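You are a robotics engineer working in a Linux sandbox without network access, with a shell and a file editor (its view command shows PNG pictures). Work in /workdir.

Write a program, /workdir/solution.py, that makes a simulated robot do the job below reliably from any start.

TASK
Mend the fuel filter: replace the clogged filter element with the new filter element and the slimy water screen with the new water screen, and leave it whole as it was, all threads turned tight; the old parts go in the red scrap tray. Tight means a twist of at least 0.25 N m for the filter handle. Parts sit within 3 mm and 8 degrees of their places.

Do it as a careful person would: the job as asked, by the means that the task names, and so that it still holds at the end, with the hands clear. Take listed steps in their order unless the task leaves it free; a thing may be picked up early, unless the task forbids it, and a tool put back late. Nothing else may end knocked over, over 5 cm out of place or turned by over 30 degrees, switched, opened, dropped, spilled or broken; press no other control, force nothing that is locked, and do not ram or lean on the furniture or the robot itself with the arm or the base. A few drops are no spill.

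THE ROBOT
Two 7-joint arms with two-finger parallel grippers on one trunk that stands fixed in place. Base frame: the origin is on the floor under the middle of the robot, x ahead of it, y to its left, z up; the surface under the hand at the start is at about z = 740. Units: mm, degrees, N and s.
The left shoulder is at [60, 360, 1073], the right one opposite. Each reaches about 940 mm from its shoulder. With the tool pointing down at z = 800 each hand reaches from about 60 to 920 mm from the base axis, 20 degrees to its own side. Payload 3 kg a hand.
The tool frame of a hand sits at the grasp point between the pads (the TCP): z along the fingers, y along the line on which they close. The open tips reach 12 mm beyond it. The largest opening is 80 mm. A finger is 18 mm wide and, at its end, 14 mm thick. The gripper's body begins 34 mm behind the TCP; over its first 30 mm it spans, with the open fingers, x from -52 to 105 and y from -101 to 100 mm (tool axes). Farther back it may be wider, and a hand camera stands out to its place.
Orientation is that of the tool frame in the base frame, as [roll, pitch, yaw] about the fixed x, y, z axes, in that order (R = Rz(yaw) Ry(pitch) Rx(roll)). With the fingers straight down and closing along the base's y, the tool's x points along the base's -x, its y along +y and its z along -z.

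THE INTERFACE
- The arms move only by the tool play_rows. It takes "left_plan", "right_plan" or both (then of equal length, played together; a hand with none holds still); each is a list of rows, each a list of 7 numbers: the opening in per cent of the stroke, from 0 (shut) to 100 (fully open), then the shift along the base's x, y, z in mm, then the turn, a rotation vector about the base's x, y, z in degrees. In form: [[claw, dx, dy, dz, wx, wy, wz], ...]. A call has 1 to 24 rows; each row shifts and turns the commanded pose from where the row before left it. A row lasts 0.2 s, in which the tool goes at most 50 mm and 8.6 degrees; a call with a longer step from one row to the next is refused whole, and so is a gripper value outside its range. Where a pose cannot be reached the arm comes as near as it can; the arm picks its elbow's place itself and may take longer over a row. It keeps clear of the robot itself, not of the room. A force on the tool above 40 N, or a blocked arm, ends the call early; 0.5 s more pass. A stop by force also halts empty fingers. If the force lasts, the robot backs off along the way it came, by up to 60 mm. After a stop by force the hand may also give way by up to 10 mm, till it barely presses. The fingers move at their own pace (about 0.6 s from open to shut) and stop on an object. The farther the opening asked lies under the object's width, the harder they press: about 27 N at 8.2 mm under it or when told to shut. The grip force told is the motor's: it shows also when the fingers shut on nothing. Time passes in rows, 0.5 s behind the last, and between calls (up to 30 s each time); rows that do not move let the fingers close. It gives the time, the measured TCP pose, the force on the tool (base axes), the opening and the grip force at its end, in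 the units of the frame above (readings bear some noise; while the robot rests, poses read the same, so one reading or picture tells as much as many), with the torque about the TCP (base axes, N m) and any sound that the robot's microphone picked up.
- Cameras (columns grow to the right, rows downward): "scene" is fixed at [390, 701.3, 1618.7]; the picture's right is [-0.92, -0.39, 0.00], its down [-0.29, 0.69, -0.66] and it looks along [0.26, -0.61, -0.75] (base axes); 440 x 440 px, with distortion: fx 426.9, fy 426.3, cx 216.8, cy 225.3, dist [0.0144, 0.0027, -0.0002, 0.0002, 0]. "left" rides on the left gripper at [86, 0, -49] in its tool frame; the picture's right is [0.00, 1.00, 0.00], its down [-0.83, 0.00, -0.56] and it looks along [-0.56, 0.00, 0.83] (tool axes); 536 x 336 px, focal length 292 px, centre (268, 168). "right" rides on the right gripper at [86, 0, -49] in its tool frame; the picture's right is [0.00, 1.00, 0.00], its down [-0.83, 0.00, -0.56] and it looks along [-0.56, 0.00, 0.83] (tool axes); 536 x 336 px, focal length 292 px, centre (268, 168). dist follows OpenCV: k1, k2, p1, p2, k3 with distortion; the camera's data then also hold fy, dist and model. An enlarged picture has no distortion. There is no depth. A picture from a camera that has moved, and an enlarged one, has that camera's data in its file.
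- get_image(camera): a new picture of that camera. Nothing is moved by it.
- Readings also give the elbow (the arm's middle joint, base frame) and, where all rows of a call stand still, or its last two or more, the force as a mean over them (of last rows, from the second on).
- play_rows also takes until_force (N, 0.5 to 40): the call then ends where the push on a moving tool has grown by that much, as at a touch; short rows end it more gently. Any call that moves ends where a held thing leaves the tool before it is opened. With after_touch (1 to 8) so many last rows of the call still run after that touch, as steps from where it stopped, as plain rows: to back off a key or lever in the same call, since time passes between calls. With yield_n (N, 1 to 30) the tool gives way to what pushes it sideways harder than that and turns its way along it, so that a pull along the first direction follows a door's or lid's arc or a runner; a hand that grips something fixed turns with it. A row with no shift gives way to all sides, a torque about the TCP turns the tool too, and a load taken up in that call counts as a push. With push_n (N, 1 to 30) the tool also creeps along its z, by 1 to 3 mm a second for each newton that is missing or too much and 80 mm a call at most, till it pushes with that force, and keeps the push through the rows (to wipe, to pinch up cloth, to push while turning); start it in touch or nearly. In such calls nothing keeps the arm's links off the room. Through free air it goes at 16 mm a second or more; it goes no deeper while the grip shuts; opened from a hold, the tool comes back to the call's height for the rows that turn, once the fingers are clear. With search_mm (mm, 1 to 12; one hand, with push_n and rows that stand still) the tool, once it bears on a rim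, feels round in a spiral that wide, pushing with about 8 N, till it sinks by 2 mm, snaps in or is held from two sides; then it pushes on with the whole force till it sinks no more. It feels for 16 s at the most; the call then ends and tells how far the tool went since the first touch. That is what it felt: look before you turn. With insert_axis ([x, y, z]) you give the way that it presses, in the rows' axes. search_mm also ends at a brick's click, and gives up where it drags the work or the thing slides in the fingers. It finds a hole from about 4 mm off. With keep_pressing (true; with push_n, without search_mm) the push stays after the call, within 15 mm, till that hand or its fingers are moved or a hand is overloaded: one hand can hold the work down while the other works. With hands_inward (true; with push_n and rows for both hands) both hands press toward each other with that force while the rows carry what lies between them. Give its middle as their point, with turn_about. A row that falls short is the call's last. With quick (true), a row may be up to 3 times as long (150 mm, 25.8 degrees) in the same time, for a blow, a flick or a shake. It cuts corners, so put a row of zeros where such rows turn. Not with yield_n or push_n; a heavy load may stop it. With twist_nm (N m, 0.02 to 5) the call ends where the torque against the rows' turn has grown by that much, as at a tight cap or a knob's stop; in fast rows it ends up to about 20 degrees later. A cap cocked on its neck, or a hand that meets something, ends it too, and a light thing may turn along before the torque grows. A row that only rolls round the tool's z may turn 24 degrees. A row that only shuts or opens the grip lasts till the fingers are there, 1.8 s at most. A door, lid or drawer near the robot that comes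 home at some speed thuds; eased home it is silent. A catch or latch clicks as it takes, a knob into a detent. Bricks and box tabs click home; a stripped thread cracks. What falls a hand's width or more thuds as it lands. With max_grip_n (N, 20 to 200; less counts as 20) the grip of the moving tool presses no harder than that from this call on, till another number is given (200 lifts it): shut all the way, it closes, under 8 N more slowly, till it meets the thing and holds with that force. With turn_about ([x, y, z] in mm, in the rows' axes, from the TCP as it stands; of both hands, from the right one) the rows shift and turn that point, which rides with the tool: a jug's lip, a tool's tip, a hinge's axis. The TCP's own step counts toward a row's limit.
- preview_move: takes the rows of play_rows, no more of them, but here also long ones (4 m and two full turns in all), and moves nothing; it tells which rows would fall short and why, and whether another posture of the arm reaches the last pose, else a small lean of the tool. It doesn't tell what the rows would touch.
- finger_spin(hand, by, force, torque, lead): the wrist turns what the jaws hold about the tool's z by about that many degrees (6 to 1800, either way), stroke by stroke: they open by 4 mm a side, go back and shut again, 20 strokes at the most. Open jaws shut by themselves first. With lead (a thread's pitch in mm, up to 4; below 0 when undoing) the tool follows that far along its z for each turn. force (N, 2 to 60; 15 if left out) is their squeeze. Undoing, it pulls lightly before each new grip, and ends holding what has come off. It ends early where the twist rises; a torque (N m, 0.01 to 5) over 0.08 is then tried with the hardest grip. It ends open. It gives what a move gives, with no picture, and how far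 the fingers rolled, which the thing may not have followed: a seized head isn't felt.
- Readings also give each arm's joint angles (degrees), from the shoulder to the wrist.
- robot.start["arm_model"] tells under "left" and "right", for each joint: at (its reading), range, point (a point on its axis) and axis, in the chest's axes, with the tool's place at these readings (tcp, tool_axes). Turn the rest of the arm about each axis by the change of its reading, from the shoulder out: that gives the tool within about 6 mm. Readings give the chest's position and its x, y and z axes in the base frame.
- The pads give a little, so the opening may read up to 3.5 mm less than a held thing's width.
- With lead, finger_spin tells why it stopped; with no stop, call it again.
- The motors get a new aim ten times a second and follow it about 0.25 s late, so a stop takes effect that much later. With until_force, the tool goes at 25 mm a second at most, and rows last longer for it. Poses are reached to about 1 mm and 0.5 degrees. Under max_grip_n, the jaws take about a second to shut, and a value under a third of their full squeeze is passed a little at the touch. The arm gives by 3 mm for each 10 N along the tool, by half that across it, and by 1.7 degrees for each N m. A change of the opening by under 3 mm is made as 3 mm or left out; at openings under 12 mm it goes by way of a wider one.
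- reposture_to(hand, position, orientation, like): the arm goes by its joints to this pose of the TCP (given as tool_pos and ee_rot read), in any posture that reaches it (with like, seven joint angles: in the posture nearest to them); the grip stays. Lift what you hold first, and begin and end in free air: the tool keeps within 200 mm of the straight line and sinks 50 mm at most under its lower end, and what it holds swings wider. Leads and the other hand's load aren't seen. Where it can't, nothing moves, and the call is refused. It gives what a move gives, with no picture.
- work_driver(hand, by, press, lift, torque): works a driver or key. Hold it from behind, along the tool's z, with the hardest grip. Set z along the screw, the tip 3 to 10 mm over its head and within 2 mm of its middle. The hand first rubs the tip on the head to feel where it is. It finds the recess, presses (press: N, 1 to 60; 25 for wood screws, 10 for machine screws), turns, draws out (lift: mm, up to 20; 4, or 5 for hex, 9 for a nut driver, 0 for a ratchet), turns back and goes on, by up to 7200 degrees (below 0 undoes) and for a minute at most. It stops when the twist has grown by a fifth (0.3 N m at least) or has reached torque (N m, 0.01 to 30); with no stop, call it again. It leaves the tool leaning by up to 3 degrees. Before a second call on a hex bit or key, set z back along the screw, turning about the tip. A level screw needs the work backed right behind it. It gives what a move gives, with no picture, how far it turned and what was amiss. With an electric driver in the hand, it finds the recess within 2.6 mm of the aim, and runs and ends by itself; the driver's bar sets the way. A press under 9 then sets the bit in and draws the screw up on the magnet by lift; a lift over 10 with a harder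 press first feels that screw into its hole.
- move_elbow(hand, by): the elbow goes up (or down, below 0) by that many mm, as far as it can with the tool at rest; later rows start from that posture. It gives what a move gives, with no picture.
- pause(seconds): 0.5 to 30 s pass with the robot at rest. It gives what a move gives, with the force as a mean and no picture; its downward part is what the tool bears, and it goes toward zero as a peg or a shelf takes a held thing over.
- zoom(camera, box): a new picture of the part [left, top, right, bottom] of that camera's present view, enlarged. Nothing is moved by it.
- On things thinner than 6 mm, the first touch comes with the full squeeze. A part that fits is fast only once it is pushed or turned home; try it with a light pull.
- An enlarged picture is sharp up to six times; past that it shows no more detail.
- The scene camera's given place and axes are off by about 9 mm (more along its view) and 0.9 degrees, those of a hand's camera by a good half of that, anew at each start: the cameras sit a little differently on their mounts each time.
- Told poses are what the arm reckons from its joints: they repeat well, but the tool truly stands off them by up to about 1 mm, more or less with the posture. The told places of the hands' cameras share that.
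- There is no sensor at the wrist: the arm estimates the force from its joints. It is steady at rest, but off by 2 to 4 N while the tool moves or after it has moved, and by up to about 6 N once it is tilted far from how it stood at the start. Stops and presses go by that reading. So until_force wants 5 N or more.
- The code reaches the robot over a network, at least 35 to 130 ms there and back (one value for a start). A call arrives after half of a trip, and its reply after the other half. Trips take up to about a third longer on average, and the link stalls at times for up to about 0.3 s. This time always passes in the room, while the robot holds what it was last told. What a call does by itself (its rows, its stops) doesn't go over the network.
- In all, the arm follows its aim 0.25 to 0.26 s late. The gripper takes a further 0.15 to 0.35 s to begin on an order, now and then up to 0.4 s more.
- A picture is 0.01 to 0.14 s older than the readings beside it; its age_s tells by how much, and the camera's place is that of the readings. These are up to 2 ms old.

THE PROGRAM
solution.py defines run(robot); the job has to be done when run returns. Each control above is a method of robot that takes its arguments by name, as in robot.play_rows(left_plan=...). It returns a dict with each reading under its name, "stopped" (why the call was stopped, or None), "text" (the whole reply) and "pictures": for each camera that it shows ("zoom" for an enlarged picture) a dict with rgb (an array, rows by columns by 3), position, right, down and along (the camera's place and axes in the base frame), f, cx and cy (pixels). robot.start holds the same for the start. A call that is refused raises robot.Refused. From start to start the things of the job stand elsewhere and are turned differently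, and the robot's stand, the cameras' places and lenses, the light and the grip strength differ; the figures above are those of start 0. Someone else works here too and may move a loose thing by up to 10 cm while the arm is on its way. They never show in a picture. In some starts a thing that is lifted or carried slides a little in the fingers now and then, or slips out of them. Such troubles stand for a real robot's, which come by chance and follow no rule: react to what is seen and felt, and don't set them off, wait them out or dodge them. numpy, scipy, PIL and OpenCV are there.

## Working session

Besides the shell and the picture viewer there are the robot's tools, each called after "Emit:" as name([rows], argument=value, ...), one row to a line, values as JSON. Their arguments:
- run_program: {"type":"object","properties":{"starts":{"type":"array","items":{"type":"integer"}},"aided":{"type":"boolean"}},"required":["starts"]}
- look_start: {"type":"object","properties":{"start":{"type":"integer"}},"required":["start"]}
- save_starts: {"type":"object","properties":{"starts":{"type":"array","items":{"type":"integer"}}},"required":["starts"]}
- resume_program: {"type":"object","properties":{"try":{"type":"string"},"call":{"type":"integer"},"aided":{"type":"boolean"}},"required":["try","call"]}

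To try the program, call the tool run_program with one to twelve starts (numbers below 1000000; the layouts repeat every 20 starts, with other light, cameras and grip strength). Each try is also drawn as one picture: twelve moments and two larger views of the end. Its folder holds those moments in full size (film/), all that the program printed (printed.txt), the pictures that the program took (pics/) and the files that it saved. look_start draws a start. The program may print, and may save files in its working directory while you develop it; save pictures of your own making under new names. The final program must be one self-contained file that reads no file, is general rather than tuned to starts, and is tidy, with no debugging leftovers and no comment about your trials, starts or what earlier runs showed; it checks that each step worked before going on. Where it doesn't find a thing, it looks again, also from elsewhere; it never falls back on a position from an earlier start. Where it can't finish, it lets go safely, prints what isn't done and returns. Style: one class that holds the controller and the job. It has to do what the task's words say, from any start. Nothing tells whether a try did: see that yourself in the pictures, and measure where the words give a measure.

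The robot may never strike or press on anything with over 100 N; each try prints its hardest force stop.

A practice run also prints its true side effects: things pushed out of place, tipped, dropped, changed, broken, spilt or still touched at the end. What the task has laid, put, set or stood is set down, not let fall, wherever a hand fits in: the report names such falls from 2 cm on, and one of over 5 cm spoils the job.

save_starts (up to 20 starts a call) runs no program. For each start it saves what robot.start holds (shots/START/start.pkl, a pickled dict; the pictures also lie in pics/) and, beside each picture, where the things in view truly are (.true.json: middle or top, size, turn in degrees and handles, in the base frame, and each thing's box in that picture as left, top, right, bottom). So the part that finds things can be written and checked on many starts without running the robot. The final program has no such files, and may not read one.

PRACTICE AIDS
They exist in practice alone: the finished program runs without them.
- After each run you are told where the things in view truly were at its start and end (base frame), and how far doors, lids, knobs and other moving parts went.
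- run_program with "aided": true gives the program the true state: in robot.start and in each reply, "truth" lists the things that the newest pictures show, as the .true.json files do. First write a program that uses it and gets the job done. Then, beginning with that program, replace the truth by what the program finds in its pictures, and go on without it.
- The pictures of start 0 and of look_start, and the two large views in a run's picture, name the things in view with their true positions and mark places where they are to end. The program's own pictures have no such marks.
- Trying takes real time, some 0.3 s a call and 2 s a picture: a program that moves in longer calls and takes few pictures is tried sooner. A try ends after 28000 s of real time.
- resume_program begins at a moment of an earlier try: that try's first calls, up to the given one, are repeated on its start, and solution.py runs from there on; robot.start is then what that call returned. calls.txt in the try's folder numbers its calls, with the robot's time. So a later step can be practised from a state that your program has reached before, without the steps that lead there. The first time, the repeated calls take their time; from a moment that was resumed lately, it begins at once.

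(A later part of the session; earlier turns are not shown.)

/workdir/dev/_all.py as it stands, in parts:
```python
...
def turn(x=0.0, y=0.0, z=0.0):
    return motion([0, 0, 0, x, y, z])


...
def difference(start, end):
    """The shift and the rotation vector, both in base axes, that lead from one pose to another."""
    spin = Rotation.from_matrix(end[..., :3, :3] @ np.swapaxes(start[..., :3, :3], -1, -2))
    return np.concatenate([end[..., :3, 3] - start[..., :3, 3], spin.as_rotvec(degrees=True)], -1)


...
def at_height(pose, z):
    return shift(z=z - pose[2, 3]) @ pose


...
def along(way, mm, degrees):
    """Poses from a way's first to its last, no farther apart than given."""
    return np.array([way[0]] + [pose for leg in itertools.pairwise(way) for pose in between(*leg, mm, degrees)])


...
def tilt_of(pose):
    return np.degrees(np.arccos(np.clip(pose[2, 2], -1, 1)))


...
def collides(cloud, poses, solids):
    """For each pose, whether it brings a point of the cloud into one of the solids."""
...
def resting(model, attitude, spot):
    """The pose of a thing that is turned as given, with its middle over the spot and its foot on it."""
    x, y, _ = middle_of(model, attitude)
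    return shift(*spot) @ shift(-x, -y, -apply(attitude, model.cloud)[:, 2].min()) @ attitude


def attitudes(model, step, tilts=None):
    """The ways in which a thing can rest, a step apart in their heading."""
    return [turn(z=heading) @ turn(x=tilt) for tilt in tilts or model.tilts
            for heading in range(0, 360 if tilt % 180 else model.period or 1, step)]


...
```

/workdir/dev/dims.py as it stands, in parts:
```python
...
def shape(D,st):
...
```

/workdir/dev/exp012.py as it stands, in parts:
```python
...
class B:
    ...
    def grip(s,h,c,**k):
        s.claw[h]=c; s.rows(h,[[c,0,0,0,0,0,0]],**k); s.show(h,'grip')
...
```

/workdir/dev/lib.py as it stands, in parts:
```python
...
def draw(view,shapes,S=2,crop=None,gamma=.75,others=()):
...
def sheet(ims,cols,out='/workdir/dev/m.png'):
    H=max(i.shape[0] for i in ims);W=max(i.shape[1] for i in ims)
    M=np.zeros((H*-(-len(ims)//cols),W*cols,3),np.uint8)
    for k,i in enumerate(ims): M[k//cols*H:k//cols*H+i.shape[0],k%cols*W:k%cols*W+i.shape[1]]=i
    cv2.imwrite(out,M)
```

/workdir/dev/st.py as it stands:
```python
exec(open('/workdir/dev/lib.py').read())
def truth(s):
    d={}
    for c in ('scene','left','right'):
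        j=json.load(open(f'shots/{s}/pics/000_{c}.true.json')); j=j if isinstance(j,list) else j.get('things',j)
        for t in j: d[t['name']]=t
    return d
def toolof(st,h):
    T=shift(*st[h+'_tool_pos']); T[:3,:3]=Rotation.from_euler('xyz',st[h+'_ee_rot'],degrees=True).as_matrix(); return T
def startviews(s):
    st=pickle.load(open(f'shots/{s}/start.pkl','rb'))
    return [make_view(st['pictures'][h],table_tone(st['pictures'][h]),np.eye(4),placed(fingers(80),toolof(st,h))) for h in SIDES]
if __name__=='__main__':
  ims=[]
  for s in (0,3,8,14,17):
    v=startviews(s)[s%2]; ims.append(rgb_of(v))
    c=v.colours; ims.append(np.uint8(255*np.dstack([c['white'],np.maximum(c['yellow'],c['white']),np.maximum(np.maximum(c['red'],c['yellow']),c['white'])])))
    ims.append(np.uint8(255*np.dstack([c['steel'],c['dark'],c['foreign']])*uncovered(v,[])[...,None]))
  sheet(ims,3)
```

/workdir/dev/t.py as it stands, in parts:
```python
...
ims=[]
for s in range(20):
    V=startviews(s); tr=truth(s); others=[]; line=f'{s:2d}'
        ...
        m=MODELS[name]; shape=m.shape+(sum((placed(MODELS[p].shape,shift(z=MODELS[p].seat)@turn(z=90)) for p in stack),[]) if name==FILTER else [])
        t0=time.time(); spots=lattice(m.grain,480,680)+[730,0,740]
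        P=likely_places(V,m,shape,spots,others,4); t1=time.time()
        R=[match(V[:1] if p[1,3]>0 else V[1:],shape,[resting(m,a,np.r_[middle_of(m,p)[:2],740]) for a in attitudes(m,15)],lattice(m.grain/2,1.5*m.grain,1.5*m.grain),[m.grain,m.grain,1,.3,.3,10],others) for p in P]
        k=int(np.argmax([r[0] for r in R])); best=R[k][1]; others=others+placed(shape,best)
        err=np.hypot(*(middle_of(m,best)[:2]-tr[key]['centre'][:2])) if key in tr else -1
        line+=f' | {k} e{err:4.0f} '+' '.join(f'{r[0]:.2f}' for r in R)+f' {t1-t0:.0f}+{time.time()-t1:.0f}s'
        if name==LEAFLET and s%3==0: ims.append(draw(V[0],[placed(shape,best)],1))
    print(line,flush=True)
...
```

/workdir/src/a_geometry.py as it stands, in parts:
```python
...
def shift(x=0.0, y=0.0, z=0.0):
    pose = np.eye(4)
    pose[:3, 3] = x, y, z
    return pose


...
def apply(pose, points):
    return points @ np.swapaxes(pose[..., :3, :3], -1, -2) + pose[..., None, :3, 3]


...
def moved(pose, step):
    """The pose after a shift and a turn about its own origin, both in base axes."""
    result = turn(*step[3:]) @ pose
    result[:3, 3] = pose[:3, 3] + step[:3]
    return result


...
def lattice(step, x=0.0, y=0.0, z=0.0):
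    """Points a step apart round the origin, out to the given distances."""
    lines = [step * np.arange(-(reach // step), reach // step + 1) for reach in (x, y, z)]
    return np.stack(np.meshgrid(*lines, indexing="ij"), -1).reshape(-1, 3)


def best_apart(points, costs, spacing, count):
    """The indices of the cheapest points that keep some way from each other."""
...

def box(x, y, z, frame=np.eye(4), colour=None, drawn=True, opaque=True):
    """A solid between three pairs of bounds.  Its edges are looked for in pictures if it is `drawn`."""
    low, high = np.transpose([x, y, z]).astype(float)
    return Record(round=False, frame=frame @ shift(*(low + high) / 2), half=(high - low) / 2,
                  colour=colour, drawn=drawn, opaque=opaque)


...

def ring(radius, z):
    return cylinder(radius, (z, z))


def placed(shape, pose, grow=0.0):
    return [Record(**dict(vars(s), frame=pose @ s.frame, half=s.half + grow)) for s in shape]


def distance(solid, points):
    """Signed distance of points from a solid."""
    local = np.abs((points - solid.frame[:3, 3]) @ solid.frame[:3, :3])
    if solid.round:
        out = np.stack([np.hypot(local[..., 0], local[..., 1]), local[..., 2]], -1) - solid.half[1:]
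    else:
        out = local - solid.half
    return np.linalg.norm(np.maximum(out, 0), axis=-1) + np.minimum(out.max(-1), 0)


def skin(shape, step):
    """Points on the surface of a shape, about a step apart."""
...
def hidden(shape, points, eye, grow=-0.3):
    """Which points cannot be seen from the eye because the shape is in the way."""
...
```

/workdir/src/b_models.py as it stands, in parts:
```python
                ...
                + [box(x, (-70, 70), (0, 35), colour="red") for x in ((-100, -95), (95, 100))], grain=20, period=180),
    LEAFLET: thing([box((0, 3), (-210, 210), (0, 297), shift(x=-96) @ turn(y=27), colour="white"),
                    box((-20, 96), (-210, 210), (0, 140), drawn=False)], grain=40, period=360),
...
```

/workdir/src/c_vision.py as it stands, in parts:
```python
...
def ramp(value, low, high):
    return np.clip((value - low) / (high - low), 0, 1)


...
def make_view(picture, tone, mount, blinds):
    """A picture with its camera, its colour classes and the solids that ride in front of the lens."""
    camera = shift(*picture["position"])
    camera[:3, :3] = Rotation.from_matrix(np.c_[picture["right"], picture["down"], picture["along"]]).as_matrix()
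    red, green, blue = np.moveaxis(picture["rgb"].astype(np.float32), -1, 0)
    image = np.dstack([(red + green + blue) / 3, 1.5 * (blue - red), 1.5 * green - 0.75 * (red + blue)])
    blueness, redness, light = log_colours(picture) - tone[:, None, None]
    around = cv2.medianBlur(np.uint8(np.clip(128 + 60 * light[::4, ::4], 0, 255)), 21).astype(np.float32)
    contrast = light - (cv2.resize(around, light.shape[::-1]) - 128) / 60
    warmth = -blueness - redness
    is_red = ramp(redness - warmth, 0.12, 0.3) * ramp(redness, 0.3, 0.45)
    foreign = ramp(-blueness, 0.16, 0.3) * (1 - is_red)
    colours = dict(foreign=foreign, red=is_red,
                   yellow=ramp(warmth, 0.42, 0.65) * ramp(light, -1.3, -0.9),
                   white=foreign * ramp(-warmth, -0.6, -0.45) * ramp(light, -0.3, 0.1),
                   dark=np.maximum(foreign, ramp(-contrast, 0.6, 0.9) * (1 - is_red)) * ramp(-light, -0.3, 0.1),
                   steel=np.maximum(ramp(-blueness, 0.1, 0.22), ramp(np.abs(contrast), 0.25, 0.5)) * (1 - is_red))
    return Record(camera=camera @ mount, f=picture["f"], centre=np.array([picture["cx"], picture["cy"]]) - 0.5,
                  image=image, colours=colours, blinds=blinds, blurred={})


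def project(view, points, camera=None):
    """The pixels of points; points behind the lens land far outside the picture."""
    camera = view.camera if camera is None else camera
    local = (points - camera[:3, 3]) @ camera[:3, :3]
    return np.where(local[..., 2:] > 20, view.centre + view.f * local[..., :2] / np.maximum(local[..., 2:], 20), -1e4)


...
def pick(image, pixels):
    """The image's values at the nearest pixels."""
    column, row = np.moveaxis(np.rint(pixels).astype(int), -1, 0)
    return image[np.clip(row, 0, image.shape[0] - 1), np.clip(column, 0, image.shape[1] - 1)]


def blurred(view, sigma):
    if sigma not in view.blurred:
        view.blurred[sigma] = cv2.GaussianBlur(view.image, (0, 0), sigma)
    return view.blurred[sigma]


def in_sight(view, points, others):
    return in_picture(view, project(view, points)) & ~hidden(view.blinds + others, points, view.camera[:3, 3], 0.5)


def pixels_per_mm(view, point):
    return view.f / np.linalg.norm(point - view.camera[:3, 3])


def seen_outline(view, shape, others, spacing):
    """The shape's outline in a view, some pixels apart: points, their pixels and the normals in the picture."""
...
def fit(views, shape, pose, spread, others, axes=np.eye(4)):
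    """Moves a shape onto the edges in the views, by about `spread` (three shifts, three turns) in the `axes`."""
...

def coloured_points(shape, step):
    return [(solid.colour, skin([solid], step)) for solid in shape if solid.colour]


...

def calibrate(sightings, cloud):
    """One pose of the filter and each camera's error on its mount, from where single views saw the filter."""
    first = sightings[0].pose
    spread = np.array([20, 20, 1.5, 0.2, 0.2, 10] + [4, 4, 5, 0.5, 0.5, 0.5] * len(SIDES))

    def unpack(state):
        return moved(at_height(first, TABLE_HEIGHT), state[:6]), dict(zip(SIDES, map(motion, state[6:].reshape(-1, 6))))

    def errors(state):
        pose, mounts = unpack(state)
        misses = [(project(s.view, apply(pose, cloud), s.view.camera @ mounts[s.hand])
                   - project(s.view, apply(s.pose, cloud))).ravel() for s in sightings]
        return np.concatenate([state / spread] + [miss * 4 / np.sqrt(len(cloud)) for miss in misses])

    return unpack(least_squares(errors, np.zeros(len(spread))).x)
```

```bash
cd /workdir && kill -- -$(cat /tmp/bash_jobs.1000/6684bf68686b/pid) 2>/dev/null; python - <<'E'
s=open('/workdir/src/a_geometry.py').read()
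a=s.index("def box("); b=s.index("def ring(")
s=s[:a]+'''def box(x, y, z, frame=np.eye(4), colour=None, drawn=True, opaque=True, rounded=False):
    """A solid between three pairs of bounds.  Its edges are looked for in pictures if it is `drawn`."""
    low, high = np.transpose([x, y, z]).astype(float)
    solid = Record(frame=np.eye(4), half=(high - low) / 2, rounded=rounded, colour=colour, drawn=drawn, opaque=opaque)
    solid.marks = skin([solid], solid.half.max() / 2.5)
    solid.frame = frame @ shift(*(low + high) / 2)
    return solid


def cylinder(radius, z, frame=np.eye(4), **looks):
    return box((-radius, radius), (-radius, radius), z, frame, rounded=True, **looks)


'''+s[b:]
s=s.replace("solid.round:","solid.rounded:")
open('/workdir/src/a_geometry.py','w').write(s)
s=open('/workdir/src/c_vision.py').read()
a=s.index("def coloured_points("); b=s.index("def calibrate(")
s=s[:a]+'''def seen_marks(shape, eye):
    """For each colour of a shape, the points of that colour that face the eye."""
    marks = {}
    for solid in shape:
        if solid.colour:
            marks.setdefault(solid.colour, []).append(apply(solid.frame, solid.marks))
    marks = {colour: np.vstack(points) for colour, points in marks.items()}
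    return {colour: points[~hidden(shape, points, eye)] for colour, points in marks.items()}


def likeness(views, shape, others, slack, shifts=np.zeros((1, 3))):
    """For each shift of a shape, how well the views show its edges, to `slack` mm, and its colours (0 to 1)."""
    edges, colours = [np.zeros((len(shifts), 6))], {}
    for view in views:
        reach = max(1.5, slack * pixels_per_mm(view, shape[0].frame[:3, 3]))
        image = blurred(view, max(0.7, round(reach / 3)))
        points, _, normals = seen_outline(view, shape, others, 2 * reach)
        pixels = project(view, points + shifts[:, None])
        across, clutter = (np.linalg.norm(pick(image, pixels + way) - pick(image, pixels - way), axis=-1)
                           for way in (reach * normals, reach * normals[:, ::-1] * [1, -1]))
        edges.append(ramp(across - 1.5 * clutter, 4, 18))
        for colour, points in seen_marks(shape, view.camera[:3, 3]).items():
            pixels = project(view, points[in_sight(view, points, others)] + shifts[:, None])
            colours.setdefault(colour, [np.full((len(shifts), 2), 0.4)]).append(pick(view.colours[colour], pixels))
    shares = [np.hstack(values).mean(1) for values in colours.values()]
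    return np.hstack(edges).mean(1) * np.prod(shares, 0) ** (1 / len(shares))


def match(views, model, shape, poses, shifts, spread, others):
    """The best score and pose of a shape, out of some poses, each tried at all shifts and then refined."""
    def best_shift(pose, slack, offsets):
        scores = likeness(views, placed(shape, pose), others, slack, offsets)
        return scores.max(), shift(*offsets[scores.argmax()]) @ pose

    coarse = np.abs(shifts[shifts != 0]).min(initial=2)
    results = []
    for _, pose in sorted((best_shift(pose, coarse, shifts) for pose in poses), key=lambda result: -result[0])[:3]:
        step = coarse
        while step > 3.5:
            step /= 2
            swing = min(8, np.degrees(3 * step / model.size))
            tries = [moved(pose, np.array([0, 0, 0, 0, 0, k * swing])) for k in range(-2, 3)]
            pose = max((best_shift(p, step, lattice(step, 3 * step, 3 * step)) for p in tries), key=lambda r: r[0])[1]
        pose = fit(views, shape, pose, spread, others)
        results.append((likeness(views, placed(shape, pose), others, 1)[0], pose))
    return max(results, key=lambda result: result[0])


def uncovered(view, solids):
    """A mask of the pixels that none of the solids covers, with a rim of zeros."""
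    mask = np.pad(np.ones(np.array(view.image.shape[:2]) - 2, np.float32), 1)
    for solid in view.blinds + solids:
        pixels = project(view, apply(solid.frame, solid.marks + 3 * np.sign(solid.marks)))
        pixels = pixels[(np.abs(pixels) < 5e3).all(1)]
        if len(pixels):
            cv2.fillConvexPoly(mask, cv2.convexHull(np.int32(pixels)), 0)
    return mask


def bare_table(views, height, margin):
    """Points of the table top that have nothing but bare table within the margin."""
    grid = lattice(10, 500, 750) + [720, 0, height]
    bare = np.max([pick(view.colours["plain"] * uncovered(view, []), project(view, grid)) for view in views], 0)
    bare = cv2.medianBlur(np.uint8(bare > 0.5).reshape(-1, 151), 3)
    labels = cv2.connectedComponents(np.uint8(cv2.distanceTransform(np.pad(bare, 1), cv2.DIST_L2, 5) > margin / 10))[1]
    labels = labels[1:-1, 1:-1].ravel()
    sizes = np.bincount(labels)
    return grid[(labels > 0) & (sizes[labels] >= 0.2 * sizes[1:].max(initial=0))]


def likely_places(views, model, shape, height, others, count):
    """Poses on the table where the views show the shape's colours on plain ground, the best first."""
    table = bare_table(views, height, 30)
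    if not len(table):
        return []
    spots = lattice(model.grain, *np.ptp(table, axis=0)[:2] / 2 + 30) + (table.min(0) + table.max(0)) / 2
    masks = [uncovered(view, others) for view in views]
    eye = np.mean([view.camera[:3, 3] for view in views], 0) - spots.mean(0)

    def share(colour, points, where):
        points = points[::len(points) // 20 + 1]
        pixels = [project(view, points + where[:, None]) for view in views]
        seen = np.hstack([pick(mask, p) for mask, p in zip(masks, pixels)])
        values = np.hstack([pick(view.colours[colour], p) for view, p in zip(views, pixels)])
        return (seen * values).sum(1) / (seen.sum(1) + 0.2 * len(points) + 0.1)

    def score(pose, where):
        solids = placed(shape, pose)
        ground = lattice(model.grain, model.size, model.size)
        room = np.min([distance(solid, ground) for solid in solids], 0) / model.grain
        ground = ground[(room > 1.2) & (room < 2.5) & ~hidden(solids, ground, eye, model.grain)]
        shares = [share(colour, points, where) for colour, points in seen_marks(solids, eye).items() if len(points)]
        return np.mean(shares, 0) * (1 - share("foreign", ground, where))

    spots = spots[share("plain", model.middle[None] * [[0.2], [1], [1.8]], spots) < 0.7]
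    poses = [resting(model, attitude, (0, 0, 0)) for attitude in attitudes(model, 30)]
    scores = np.array([score(pose, spots) for pose in poses])
    return [shift(*spots[i]) @ poses[scores[:, i].argmax()]
            for i in best_apart(spots, -scores.max(0), 5 * model.grain, count) if scores[:, i].max() > 0.1]


'''+s[b:]
s=s.replace("dict(foreign=foreign, red=is_red,","dict(foreign=foreign, red=is_red, plain=1 - foreign - is_red,")
open('/workdir/src/c_vision.py','w').write(s)
s=open('dev/t.py').read()
s=s.replace("; spots=lattice(m.grain,480,680)+[730,0,740]","").replace("shape,spots,others,4","shape,740,others,3").replace("V[1:],shape,","V[1:],m,shape,").replace("for s in range(20)","for s in map(int,sys.argv[1:])").replace("and s%3==0","and s%2==0")
open('dev/t.py','w').write(s)
E
export OMP_NUM_THREADS=1 OPENBLAS_NUM_THREADS=1; (python dev/t.py 1 3 5 7 9 11 13 15 17 19 > /tmp/b.txt 2>&1 &) ; time python dev/t.py 0 2 4 6 8 10 12 14 16 18; sleep 5; cat /tmp/b.txt
```

```text
 0 | 0 e   2 0.38 0.04 0.01 1+3s | 0 e  -1 0.30 0.28 0.12 0+1s | 2 e  -1 0.22 0.34 0.52 0+1s | 0 e   6 0.59 0.14 0.11 1+1s | 1 e   8 0.25 0.69 0.20 1+2s
 2 | 0 e   4 0.36 0.08 0.05 1+5s | 2 e  27 0.16 0.12 0.24 0+1s | 2 e  -1 0.19 0.23 0.47 0+1s | 0 e   9 0.50 0.15 0.03 0+1s | 2 e 538 0.36 0.15 0.40 1+1s
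 4 | 0 e  12 0.35 0.05 0.04 1+3s | 0 e   7 0.38 0.11 0.19 0+1s | 1 e  -1 0.18 0.19 0.11 0+1s | 0 e  11 0.62 0.11 0.14 0+1s | 2 e 557 0.23 0.24 0.24 1+1s
 6 | 0 e   5 0.32 0.06 0.07 1+6s | 0 e  22 0.30 0.17 0.08 0+1s | 1 e  -1 0.24 0.25 0.20 0+2s | 0 e   3 0.45 0.43 0.13 0+1s | 0 e 490 0.22 0.18 0.20 0+1s
 8 | 0 e  14 0.41 0.03 0.03 1+4s | 0 e  26 0.35 0.21 0.22 0+1s | 2 e  -1 0.17 0.30 0.31 0+1s | 2 e 886 0.10 0.11 0.17 0+1s | 1 e 402 0.27 0.28 0.24 1+2s
10 | 0 e   7 0.47 0.06 0.08 2+4s | 0 e   0 0.48 0.09 0.15 0+1s | 0 e  -1 0.68 0.29 0.22 0+1s | 0 e   7 0.66 0.06 0.00 0+1s | 2 e 493 0.21 0.26 0.27 1+1s
12 | 0 e   2 0.43 0.02 0.02 1+3s | 2 e  26 0.22 0.17 0.23 0+1s | 0 e  -1 0.48 0.20 0.21 0+1s | 0 e   6 0.51 0.20 0.07 0+1s | 1 e 675 0.21 0.32 0.18 1+1s
14 | 0 e   1 0.42 0.04 0.06 1+3s | 0 e  -1 0.64 0.18 0.12 0+1s | 0 e  -1 0.42 0.33 0.24 0+1s | 0 e   8 0.59 0.12 0.08 1+1s | 1 e 664 0.15 0.18 0.17 1+1s
16 | 0 e   6 0.33 0.01 0.03 1+5s | 0 e  49 0.35 0.10 0.10 0+1s | 2 e  -1 0.22 0.23 0.56 0+1s | 0 e   8 0.55 0.27 0.35 0+1s | 0 e 466 0.16 0.15 0.14 1+2s
18 | 0 e   6 0.34 0.03 0.06 1+4s | 1 e  -1 0.13 0.32 0.04 0+1s | 2 e  -1 0.23 0.12 0.44 0+1s | 0 e 514 0.04 0.04 0+0s | 2 e 434 0.23 0.19 0.27 1+1s
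 1 | 0 e   4 0.43 0.08 0.02 1+3s | 0 e  -1 0.52 0.09 0.11 0+1s | 0 e  -1 0.53 0.29 0.12 0+1s | 0 e   5 0.48 0.27 0.21 1+1s | 2 e 349 0.01 0.25 0.30 1+1s
 3 | 0 e  12 0.34 0.07 0.03 1+4s | 0 e  37 0.41 0.33 0.08 0+1s | 0 e 449 0.63 0.55 0.48 0+1s | 2 e  13 0.43 0.07 0.44 0+1s | 2 e 362 0.29 0.25 0.35 1+1s
 5 | 0 e   5 0.38 0.04 0.04 1+4s | 2 e 137 0.17 0.17 0.25 0+1s | 0 e  -1 0.35 0.25 0.17 0+1s | 0 e   5 0.60 0.19 0.07 1+1s | 1 e 326 0.27 0.33 0.24 1+1s
 7 | 0 e   3 0.38 0.04 0.06 1+4s | 0 e  51 0.25 0.16 0.15 0+1s | 2 e  -1 0.27 0.15 0.29 0+1s | 0 e   2 0.52 0.14 0.05 1+1s | 1 e 552 0.27 0.35 0.23 1+1s
 9 | 0 e   6 0.37 0.06 0.05 1+4s | 0 e   6 0.59 0.12 0.16 0+1s | 2 e  -1 0.19 0.24 0.30 0+1s | 0 e   7 0.66 0.10 0.50 1+1s | 1 e 266 0.19 0.25 0.13 1+1s
11 | 0 e   1 0.44 0.05 0.03 1+5s | 0 e   4 0.58 0.11 0.05 0+1s | 1 e  -1 0.15 0.38 0.35 0+1s | 0 e   1 0.67 0.23 0.51 1+1s | 1 e 250 0.26 0.30 0.26 1+2s
13 | 0 e   2 0.33 0.05 0.03 1+6s | 1 e  11 0.28 0.39 0.06 0+1s | 2 e  -1 0.19 0.18 0.53 0+1s | 0 e   7 0.48 0.45 0.23 0+1s | 0 e 482 0.30 0.22 0.13 1+1s
15 | 0 e   4 0.35 0.04 0.03 1+5s | 1 e  -1 0.27 0.39 0.04 0+1s | 1 e  -1 0.22 0.53 0.18 0+1s | 0 e   6 0.55 0.07 0.09 0+0s | 1 e 515 0.10 0.17 0.17 1+1s
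17 | 0 e  11 0.43 0.04 0.06 1+3s | 0 e   7 0.51 0.09 0.14 0+1s | 2 e  -1 0.18 0.20 0.52 0+1s | 0 e   9 0.56 0.01 0.34 0+1s | 1 e 686 0.24 0.32 0.25 1+1s
19 | 0 e  10 0.39 0.03 0.04 1+3s | 0 e   9 0.29 0.23 0.29 0+1s | 0 e  -1 0.29 0.22 0.20 0+1s | 0 e  10 0.70 0.12 0.02 1+1s | 0 e 456 0.38 0.24 0.26 1+2s
Traceback (most recent call last):
  File "/workdir/dev/t.py", line 17, in <module>
    sheet(ims,3)
    ~~~~~^^^^^^^
  File "<string>", line 21, in sheet
ValueError: max() iterable argument is empty
real	1m49.658s
user	1m47.974s
sys	0m0.491s
```

```bash
cd /workdir && cat > dev/t2.py <<'E'
__name__='x'
exec(open('/workdir/dev/st.py').read())
ims=[]
for s in (2,5,10):
    V=startviews(s); tb=bare_table(V,740,30); print(tb.min(0),tb.max(0))
    for v in V:
        im=draw(v,[],1)
        for q in project(v,tb[::3]): cv2.circle(im,(int(q[0]),int(q[1])),0,(255,255,0),-1)
        for name,col in ((TRAY,(0,255,255)),(LEAFLET,(255,0,255)),(NEW_ELEMENT,(0,255,0))):
            m=MODELS[name]
            for k,p in enumerate(likely_places(V,m,m.shape,740,[],3)):
                for q in seen_outline(v,placed(m.shape,p),[],3+3*k)[1]: cv2.circle(im,(int(q[0]),int(q[1])),1,col,-1)
        ims.append(im)
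    c=v.colours; ims.append(np.uint8(255*np.dstack([c['white'],c['plain'],c['red']])))
sheet(ims,3)
E
python dev/t2.py
```

```text
[ 500. -550.  740.] [1050.  590.  740.]
[ 500. -560.  740.] [1050.  580.  740.]
[ 500. -620.  740.] [1090.  530.  740.]
```

View /workdir/dev/m.png

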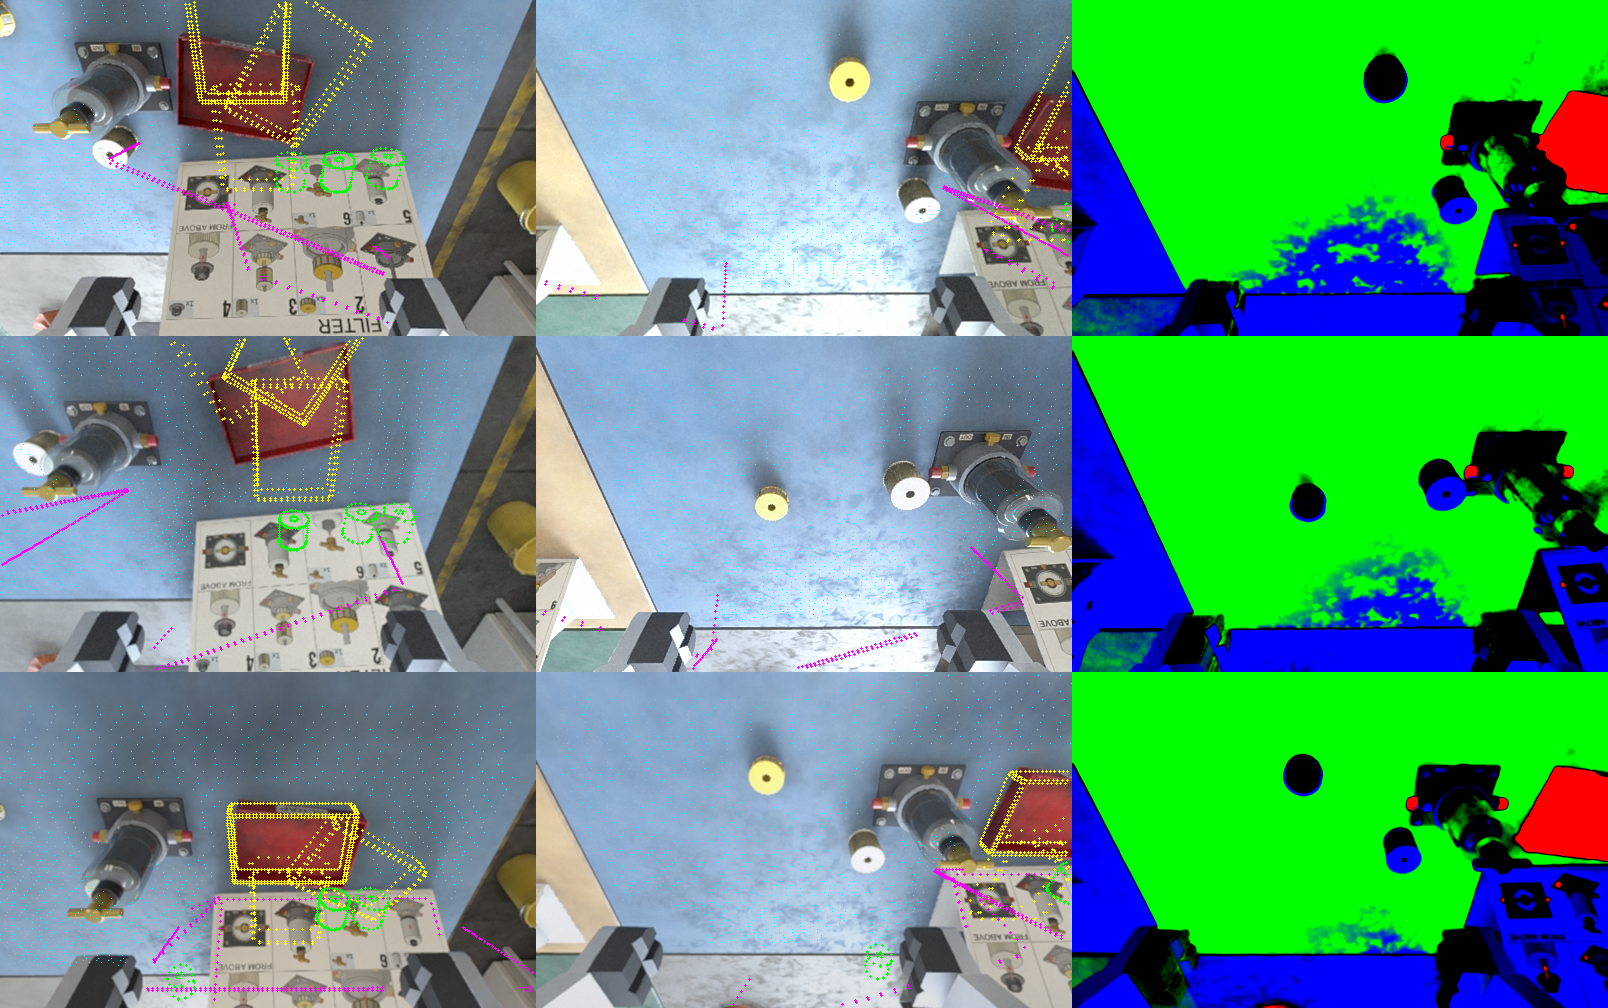

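```bash
cd /workdir && python - <<'E'
s=open('/workdir/src/c_vision.py').read()
a=s.index("def likely_places("); b=s.index("def calibrate(")
s=s[:a]+'''def likely_places(views, model, shape, height, others, count):
    """Poses on the table where the views show the shape's colours on plain ground, the best first."""
    table = bare_table(views, height, 30)
    if not len(table):
        return []
    inside = np.maximum(np.ptp(table, axis=0)[:2] / 2 + 30 - model.size / 5, 0)
    spots = lattice(model.grain, *inside) + (table.min(0) + table.max(0)) / 2
    masks = [uncovered(view, others) for view in views]
    eye = np.mean([view.camera[:3, 3] for view in views], 0) - spots.mean(0)

    def evidence(colour, points, where, neutral):
        points = points[::len(points) // 30 + 1] + where[:, None]
        pixels = [project(view, points) for view in views]
        return np.mean([pick(mask, p) * (pick(view.colours[colour], p) - neutral)
                        for view, mask, p in zip(views, masks, pixels)], (0, 2))

    def score(pose, where):
        solids = placed(shape, pose)
        marks = {colour: points for colour, points in seen_marks(solids, eye).items() if len(points)}
        ground = lattice(model.grain, model.size, model.size)
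        room = np.min([distance(solid, ground) for solid in solids], 0) / model.grain
        ground = ground[(room > 0.9) & (room < 2) & ~hidden(solids, ground, eye, model.grain)]
        around = [evidence(colour, ground, where, 0) for colour in {"foreign", *marks} - {"dark", "steel"}]
        return np.mean([evidence(*mark, where, 0.35) for mark in marks.items()], 0) - 0.5 * np.max(around, 0)

    spots = spots[evidence("plain", model.middle * [[0.2], [1], [1.8]], spots, 0.8) < 0]
    poses = [resting(model, attitude, (0, 0, 0)) for attitude in attitudes(model, 20)]
    scores = np.array([score(pose, spots) for pose in poses])
    return [shift(*spots[i]) @ poses[scores[:, i].argmax()]
            for i in best_apart(spots, -scores.max(0), 5 * model.grain, count) if scores[:, i].max() > 0]


'''+s[b:]
open('/workdir/src/c_vision.py','w').write(s)
E
sed -i 's/turn(y=27), colour="white"/turn(y=27), colour="foreign"/' src/b_models.py
sed -i 's/^sheet(ims,3)/if ims: sheet(ims,3)/; s/k=int(np.argmax/R=R or [(0,np.eye(4))]; k=int(np.argmax/' dev/t.py
export OMP_NUM_THREADS=1 OPENBLAS_NUM_THREADS=1; (python dev/t.py 1 3 5 7 9 11 13 15 17 19 > /tmp/b.txt 2>&1 &) ; time python dev/t.py 0 2 4 6 8 10 12 14 16 18; sleep 5; cat /tmp/b.txt
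```

```text
 0 | 0 e   2 0.38 0.02 0.04 3+4s | 0 e  -1 0.63 0.10 0.08 0+2s | 2 e  -1 0.28 0.35 0.40 0+1s | 0 e   5 0.61 0+0s | 0 e 289 0.37 0.26 0.22 1+1s
 2 | 0 e   4 0.36 0.08 0.10 2+5s | 0 e   6 0.49 0.10 0.15 0+1s | 1 e  -1 0.26 0.38 0.35 0+1s | 0 e   9 0.50 0+0s | 1 e   8 0.21 0.66 0.28 1+1s
 4 | 0 e  12 0.35 0.08 0.02 2+3s | 0 e  46 0.13 0.12 0.06 0+2s | 1 e  -1 0.27 0.28 0.25 0+2s | 0 e  11 0.62 0.04 0.03 1+1s | 1 e 350 0.16 0.24 0.23 1+1s
 6 | 0 e   5 0.32 0.06 0.07 1+4s | 0 e   5 0.49 0+0s | 0 e  -1 0.35 0.17 0.29 0+1s | 0 e  14 0.45 0.45 0.13 0+1s | 0 e 480 0.21 0.15 0.10 0+1s
 8 | 0 e  14 0.41 0.03 0.03 2+4s | 0 e  16 0.57 0.06 0.26 0+1s | 1 e  -1 0.43 0.50 0.39 0+1s | 0 e 464 0.00 0+0s | 0 e 234 0.27 0.23 0.27 0+1s
10 | 0 e   7 0.47 0.06 0.02 2+4s | 0 e   0 0.48 0.15 0.15 0+1s | 1 e  -1 0.27 0.68 0.31 0+1s | 0 e   7 0.66 0.29 0+0s | 0 e 350 0.23 0.18 0.21 0+1s
12 | 0 e   2 0.43 0.02 0.02 2+4s | 0 e   4 0.39 0.23 0.07 0+1s | 1 e  -1 0.26 0.43 0.24 0+1s | 0 e   6 0.51 0.13 0+0s | 0 e 357 0.30 0.11 0.11 0+1s
14 | 0 e   1 0.42 0.02 0.05 2+3s | 0 e  -1 0.65 0.13 0.25 0+1s | 2 e  -1 0.33 0.36 0.55 0+1s | 0 e   8 0.59 0+0s | 0 e 588 0.30 0.18 0.23 0+1s
16 | 0 e   6 0.33 0.05 0.04 2+5s | 0 e   5 0.53 0.12 0.09 0+1s | 2 e  -1 0.36 0.35 0.47 0+2s | 0 e   8 0.55 0+0s | 1 e 451 0.13 0.18 0.12 0+2s
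18 | 0 e   6 0.34 0.03 0.01 3+6s | 0 e  -1 0.54 0.07 0.04 0+1s | 1 e  -1 0.24 0.63 0.30 0+2s | 0 e 469 0.00 0+0s | 1 e 339 0.16 0.20 0.13 1+1s
 1 | 0 e   4 0.43 0.08 0.02 2+3s | 0 e  -1 0.52 0.13 0.05 0+1s | 2 e  -1 0.28 0.36 0.38 0+1s | 1 e   5 0.48 0.48 0+0s | 1 e 657 0.13 0.16 0.15 0+2s
 3 | 0 e  12 0.34 0.02 0.07 2+4s | 0 e   7 0.46 0.20 0+1s | 2 e 217 0.10 0.32 0.54 0+1s | 0 e   7 0.59 0.07 0+0s | 0 e 362 0.35 0.25 0.31 0+2s
 5 | 0 e   5 0.38 0.01 0.04 2+3s | 0 e   4 0.61 0.14 0.20 0+1s | 2 e  -1 0.29 0.34 0.44 0+1s | 0 e 768 0.00 0+0s | 1 e 427 0.19 0.29 0.24 1+1s
 7 | 0 e   3 0.38 0.04 0.02 2+5s | 0 e   6 0.58 0.18 0.08 0+1s | 1 e  -1 0.35 0.83 0.20 0+1s | 0 e   2 0.52 0.10 0+0s | 0 e   1 0.65 0.17 0.17 0+1s
 9 | 0 e   6 0.37 0.06 0.04 2+4s | 0 e   6 0.59 0.12 0.09 0+1s | 0 e  -1 0.31 0.23 0.28 0+1s | 0 e   5 0.71 0+0s | 2 e 311 0.19 0.19 0.27 0+1s
11 | 0 e   1 0.44 0.03 0.05 2+3s | 0 e   4 0.58 0.05 0.14 0+1s | 0 e  -1 0.61 0.31 0.27 0+1s | 0 e   1 0.67 0.12 0+0s | 2 e   2 0.30 0.26 0.68 0+1s
13 | 0 e   2 0.33 0.03 0.02 2+6s | 0 e  69 0.23 0+0s | 0 e  -1 0.41 0.32 0.34 0+1s | 0 e 776 0.00 0+0s | 0 e 321 0.29 0.27 0.27 0+1s
15 | 0 e   4 0.35 0.02 0.03 2+3s | 0 e  -1 0.60 0.13 0.19 0+1s | 0 e  -1 0.61 0.10 0.32 0+1s | 0 e   6 0.55 0+0s | 0 e 423 0.14 0.12 0.10 0+1s
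17 | 0 e  11 0.43 0.04 0.02 3+4s | 0 e   7 0.51 0.11 0.09 0+1s | 2 e  -1 0.23 0.28 0.71 0+1s | 0 e   9 0.56 0+0s | 0 e   6 0.73 0.29 0.19 1+1s
19 | 0 e  10 0.39 0.03 0.01 2+4s | 0 e   3 0.61 0.23 0.12 0+1s | 0 e  -1 0.24 0.23 0.22 0+1s | 0 e  10 0.70 0+0s | 1 e 435 0.12 0.13 0.11 0+1s
real	1m47.212s
user	1m46.156s
sys	0m0.312s
```

```bash
cd /workdir && cat > src/d_arms.py <<'E'
# ----------------------------------------------------------------------------------------------- arms

POSTURES = np.array([[q1, 35, q3, 95, q5, 60, q7] for q1, q3 in ((10, 10), (35, -25)) for q5 in (-100, 0, 100)
                     for q7 in (-150, -45, 60)], float)
TURN_WEIGHT = 3.5


def make_arm(start, hand):
    model = start["arm_model"][hand]
    chest = shift(*start["chest position"])
    chest[:3, :3] = Rotation.from_matrix(np.transpose(start["chest axes"])).as_matrix()
    tool = shift(*model["tcp"])
    tool[:3, :3] = Rotation.from_matrix(np.transpose(model["tool_axes"])).as_matrix()
    points, axes = np.array(model["point"]), np.array(model["axis"])
    axes /= np.linalg.norm(axes, axis=1, keepdims=True)
    twists = np.zeros((len(axes), 4, 4))
    twists[:, :3, :3] = [np.cross(np.eye(3), axis) for axis in axes]
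    twists[:, :3, 3] = np.cross(points, axes)
    return Record(chest=chest, tool=tool, points=points, axes=axes, twists=twists, at=np.array(model["at"]),
                  limits=np.transpose(model["range"]) + [[4], [-4]])


def forward(arm, joints):
    """For rows of joint angles: the tool's poses, and points on and directions of the joints' axes."""
    pose = np.tile(arm.chest, (len(joints), 1, 1))
    points, axes = [], []
    for point, axis, twist, angle in zip(arm.points, arm.axes, arm.twists, np.radians(joints - arm.at).T):
        points.append(pose[:, :3, :3] @ point + pose[:, :3, 3])
        axes.append(pose[:, :3, :3] @ axis)
        angle = angle[:, None, None]
        pose = pose @ (np.eye(4) + np.sin(angle) * twist + (1 - np.cos(angle)) * (twist @ twist))
    return pose @ arm.tool, np.stack(points, 1), np.stack(axes, 1)


def solve(arm, goals, joints, solids, rounds):
    """Joint angles for the goals, found from the given ones, and how awkward they are (infinite if no good)."""
    for done in range(rounds + 1):
        pose, points, axes = forward(arm, joints)
        error = difference(pose, goals) * np.repeat([1, TURN_WEIGHT], 3)
        if done == rounds or np.abs(error).max() < 0.5:
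            break
        slopes = np.dstack([np.radians(np.cross(axes, pose[:, None, :3, 3] - points)), TURN_WEIGHT * axes])
        step = (slopes @ np.linalg.solve(slopes.swapaxes(1, 2) @ slopes + 0.05 * np.eye(6), error[..., None]))[..., 0]
        joints = np.clip(joints + step / np.maximum(1, np.abs(step).max(1, keepdims=True) / 30), *arm.limits)
    forearm = np.linspace(points[:, 3], points[:, 4], 6)
    room = np.min([distance(solid, forearm) for solid in solids], (0, 1))
    near_limit = np.maximum(25 - np.minimum(joints - arm.limits[0], arm.limits[1] - joints), 0)
    strain = ((near_limit ** 2).sum(1) + np.maximum(65 - joints[:, 3], 0) ** 2) / 20
    strain += np.maximum(1200 - points[:, 3, 2], 0) / 10 + np.maximum(110 - room, 0) / 3
    return joints, np.where((np.abs(error).max(1) < 2) & (room > 75), strain, np.inf)


def postures_for(arm, goals, solids):
    """For each goal, joint angles from every starting posture and how awkward they are."""
    joints, strain = solve(arm, np.repeat(goals, len(POSTURES), 0), np.tile(POSTURES, (len(goals), 1)), solids, 14)
    return joints.reshape(len(goals), len(POSTURES), -1), strain.reshape(len(goals), -1)


def follow(arm, way, joints, solids):
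    """The joint angles at the end of a way, for rows of angles at its start, and the worst strain on it."""
    worst = np.zeros(len(joints))
    for goal in along(way, 70, 15):
        joints, strain = solve(arm, goal, joints, solids, 5)
        worst = np.maximum(worst, strain)
        if np.isinf(worst).all():
            break
    return joints, worst


def route(start, end, cloud, solids):
    """The lowest way up, across and down that keeps the cloud out of the solids, or None."""
    ends = start[2, 3], end[2, 3]
    for height in np.arange(min(ends), max(ends) + 250, 30):
        across = [at_height(start, max(ends[0], height)), at_height(end, max(ends[1], height))]
        if not collides(cloud, along(across, 20, 8), solids).any():
            return [start] + across + [end]
    return None


def backed(tool):
    """The tool drawn back along its fingers, to where its camera faces the place that it left."""
    return tool @ shift(z=-80)


def high_up(hand, tool):
    """A pose with the tool's orientation, well above the things on the hand's own side."""
    pose = tool.copy()
    pose[:3, 3] = np.array([420, 300 * SIDES[hand], 1360]) + WRIST * tool[:3, 2]
    return pose


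def off_post(model, grip, seated):
    """The tool's way from a part's seat up to where the part is clear of the post.

    `seated` is the tool's pose on the seated part.  A part that sits too deep for that lean is taken at a
    flatter one, and it swivels between the pads near the top of the post, which holds it upright.
    """
    clear = shift(z=POST_TOP + 14 - model.seat) @ seated
    if model.seat_lean is None:
        return [seated, clear]
    flat = seated @ turn(y=model.seat_lean - (180 - tilt_of(seated)))
    rise = shift(z=POST_TOP - 40 - model.seat)
    return [flat, rise @ flat, rise @ seated, clear]


def grasp_pose(grip, azimuth):
    return shift(z=grip.level) @ turn(z=azimuth) @ turn(y=-grip.lean) @ turn(x=180)


E
cat > dev/t.py <<'E'
__name__='x'
exec(open('/workdir/dev/st.py').read())
st=pickle.load(open('shots/5/start.pkl','rb'))
for h in SIDES:
    a=make_arm(st,h); print(difference(forward(a,np.array([st[h+'_joint angles']]))[0][0],toolof(st,h)))
g=Record(level=0,lean=50); P=grasp_pose(g,0); print(P, (P@turn(y=20))[:3,2], grasp_pose(Record(level=0,lean=70),0)[:3,2])
tb=[box((0,2000),(-1000,1000),(600,740))]
for F in ((640,60),(790,-40)):
  for lean,z in ((70,803),(50,852),(0,919)):
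    goals=np.array([shift(*F,z)@grasp_pose(Record(level=0,lean=lean),az) for az in range(-180,180,15)]); t=time.time()
    q,s=postures_for(a,goals,tb); print(F,lean,f'{time.time()-t:.2f}',' '.join('  -' if np.isinf(x) else f'{x:3.0f}' for x in s.min(1)))
E
python dev/t.py
```

```text
[-0.3 -0.4 -0.7  0.   0.1 -0. ]
[-0.3  0.1 -0.1 -0.   0.  -0. ]
[[ 0.6 -0.   0.8  0. ]
 [ 0.  -1.  -0.   0. ]
 [ 0.8  0.  -0.6  0. ]
 [ 0.   0.   0.   1. ]] [ 0.9 -0.  -0.3] [ 0.9 -0.  -0.3]
(640, 60) 70 0.03   -   -   -   -   -   -   -   -  26   5   1   0   0   2   -   -   0   0   0   2   7  52   -   -
(640, 60) 50 0.03   -   -   -   -   -   -   -  29   2   0   0   0   0   0   0   0   0   0   0   0   0   3  63   -
(640, 60) 0 0.03   0   0   0   0   0   0   0   0   0   0   0   0   0   0   0   0   2  23  12   0   0   0   0   0
(790, -40) 70 0.03   -   -   -   -   -   -   -   -   -  15   6   3   2   -   -   2   3   5  11   -   -   -   -   -
(790, -40) 50 0.03   -   -   -   -   -   -   -   -  39   4   1   0   0   1   1   0   0   0   3  24   -   -   -   -
(790, -40) 0 0.03  26  26  26  26  26  26  26  26  26  26  26  26  27  27  27  38   -   -  41  28  26  26  27  26
```

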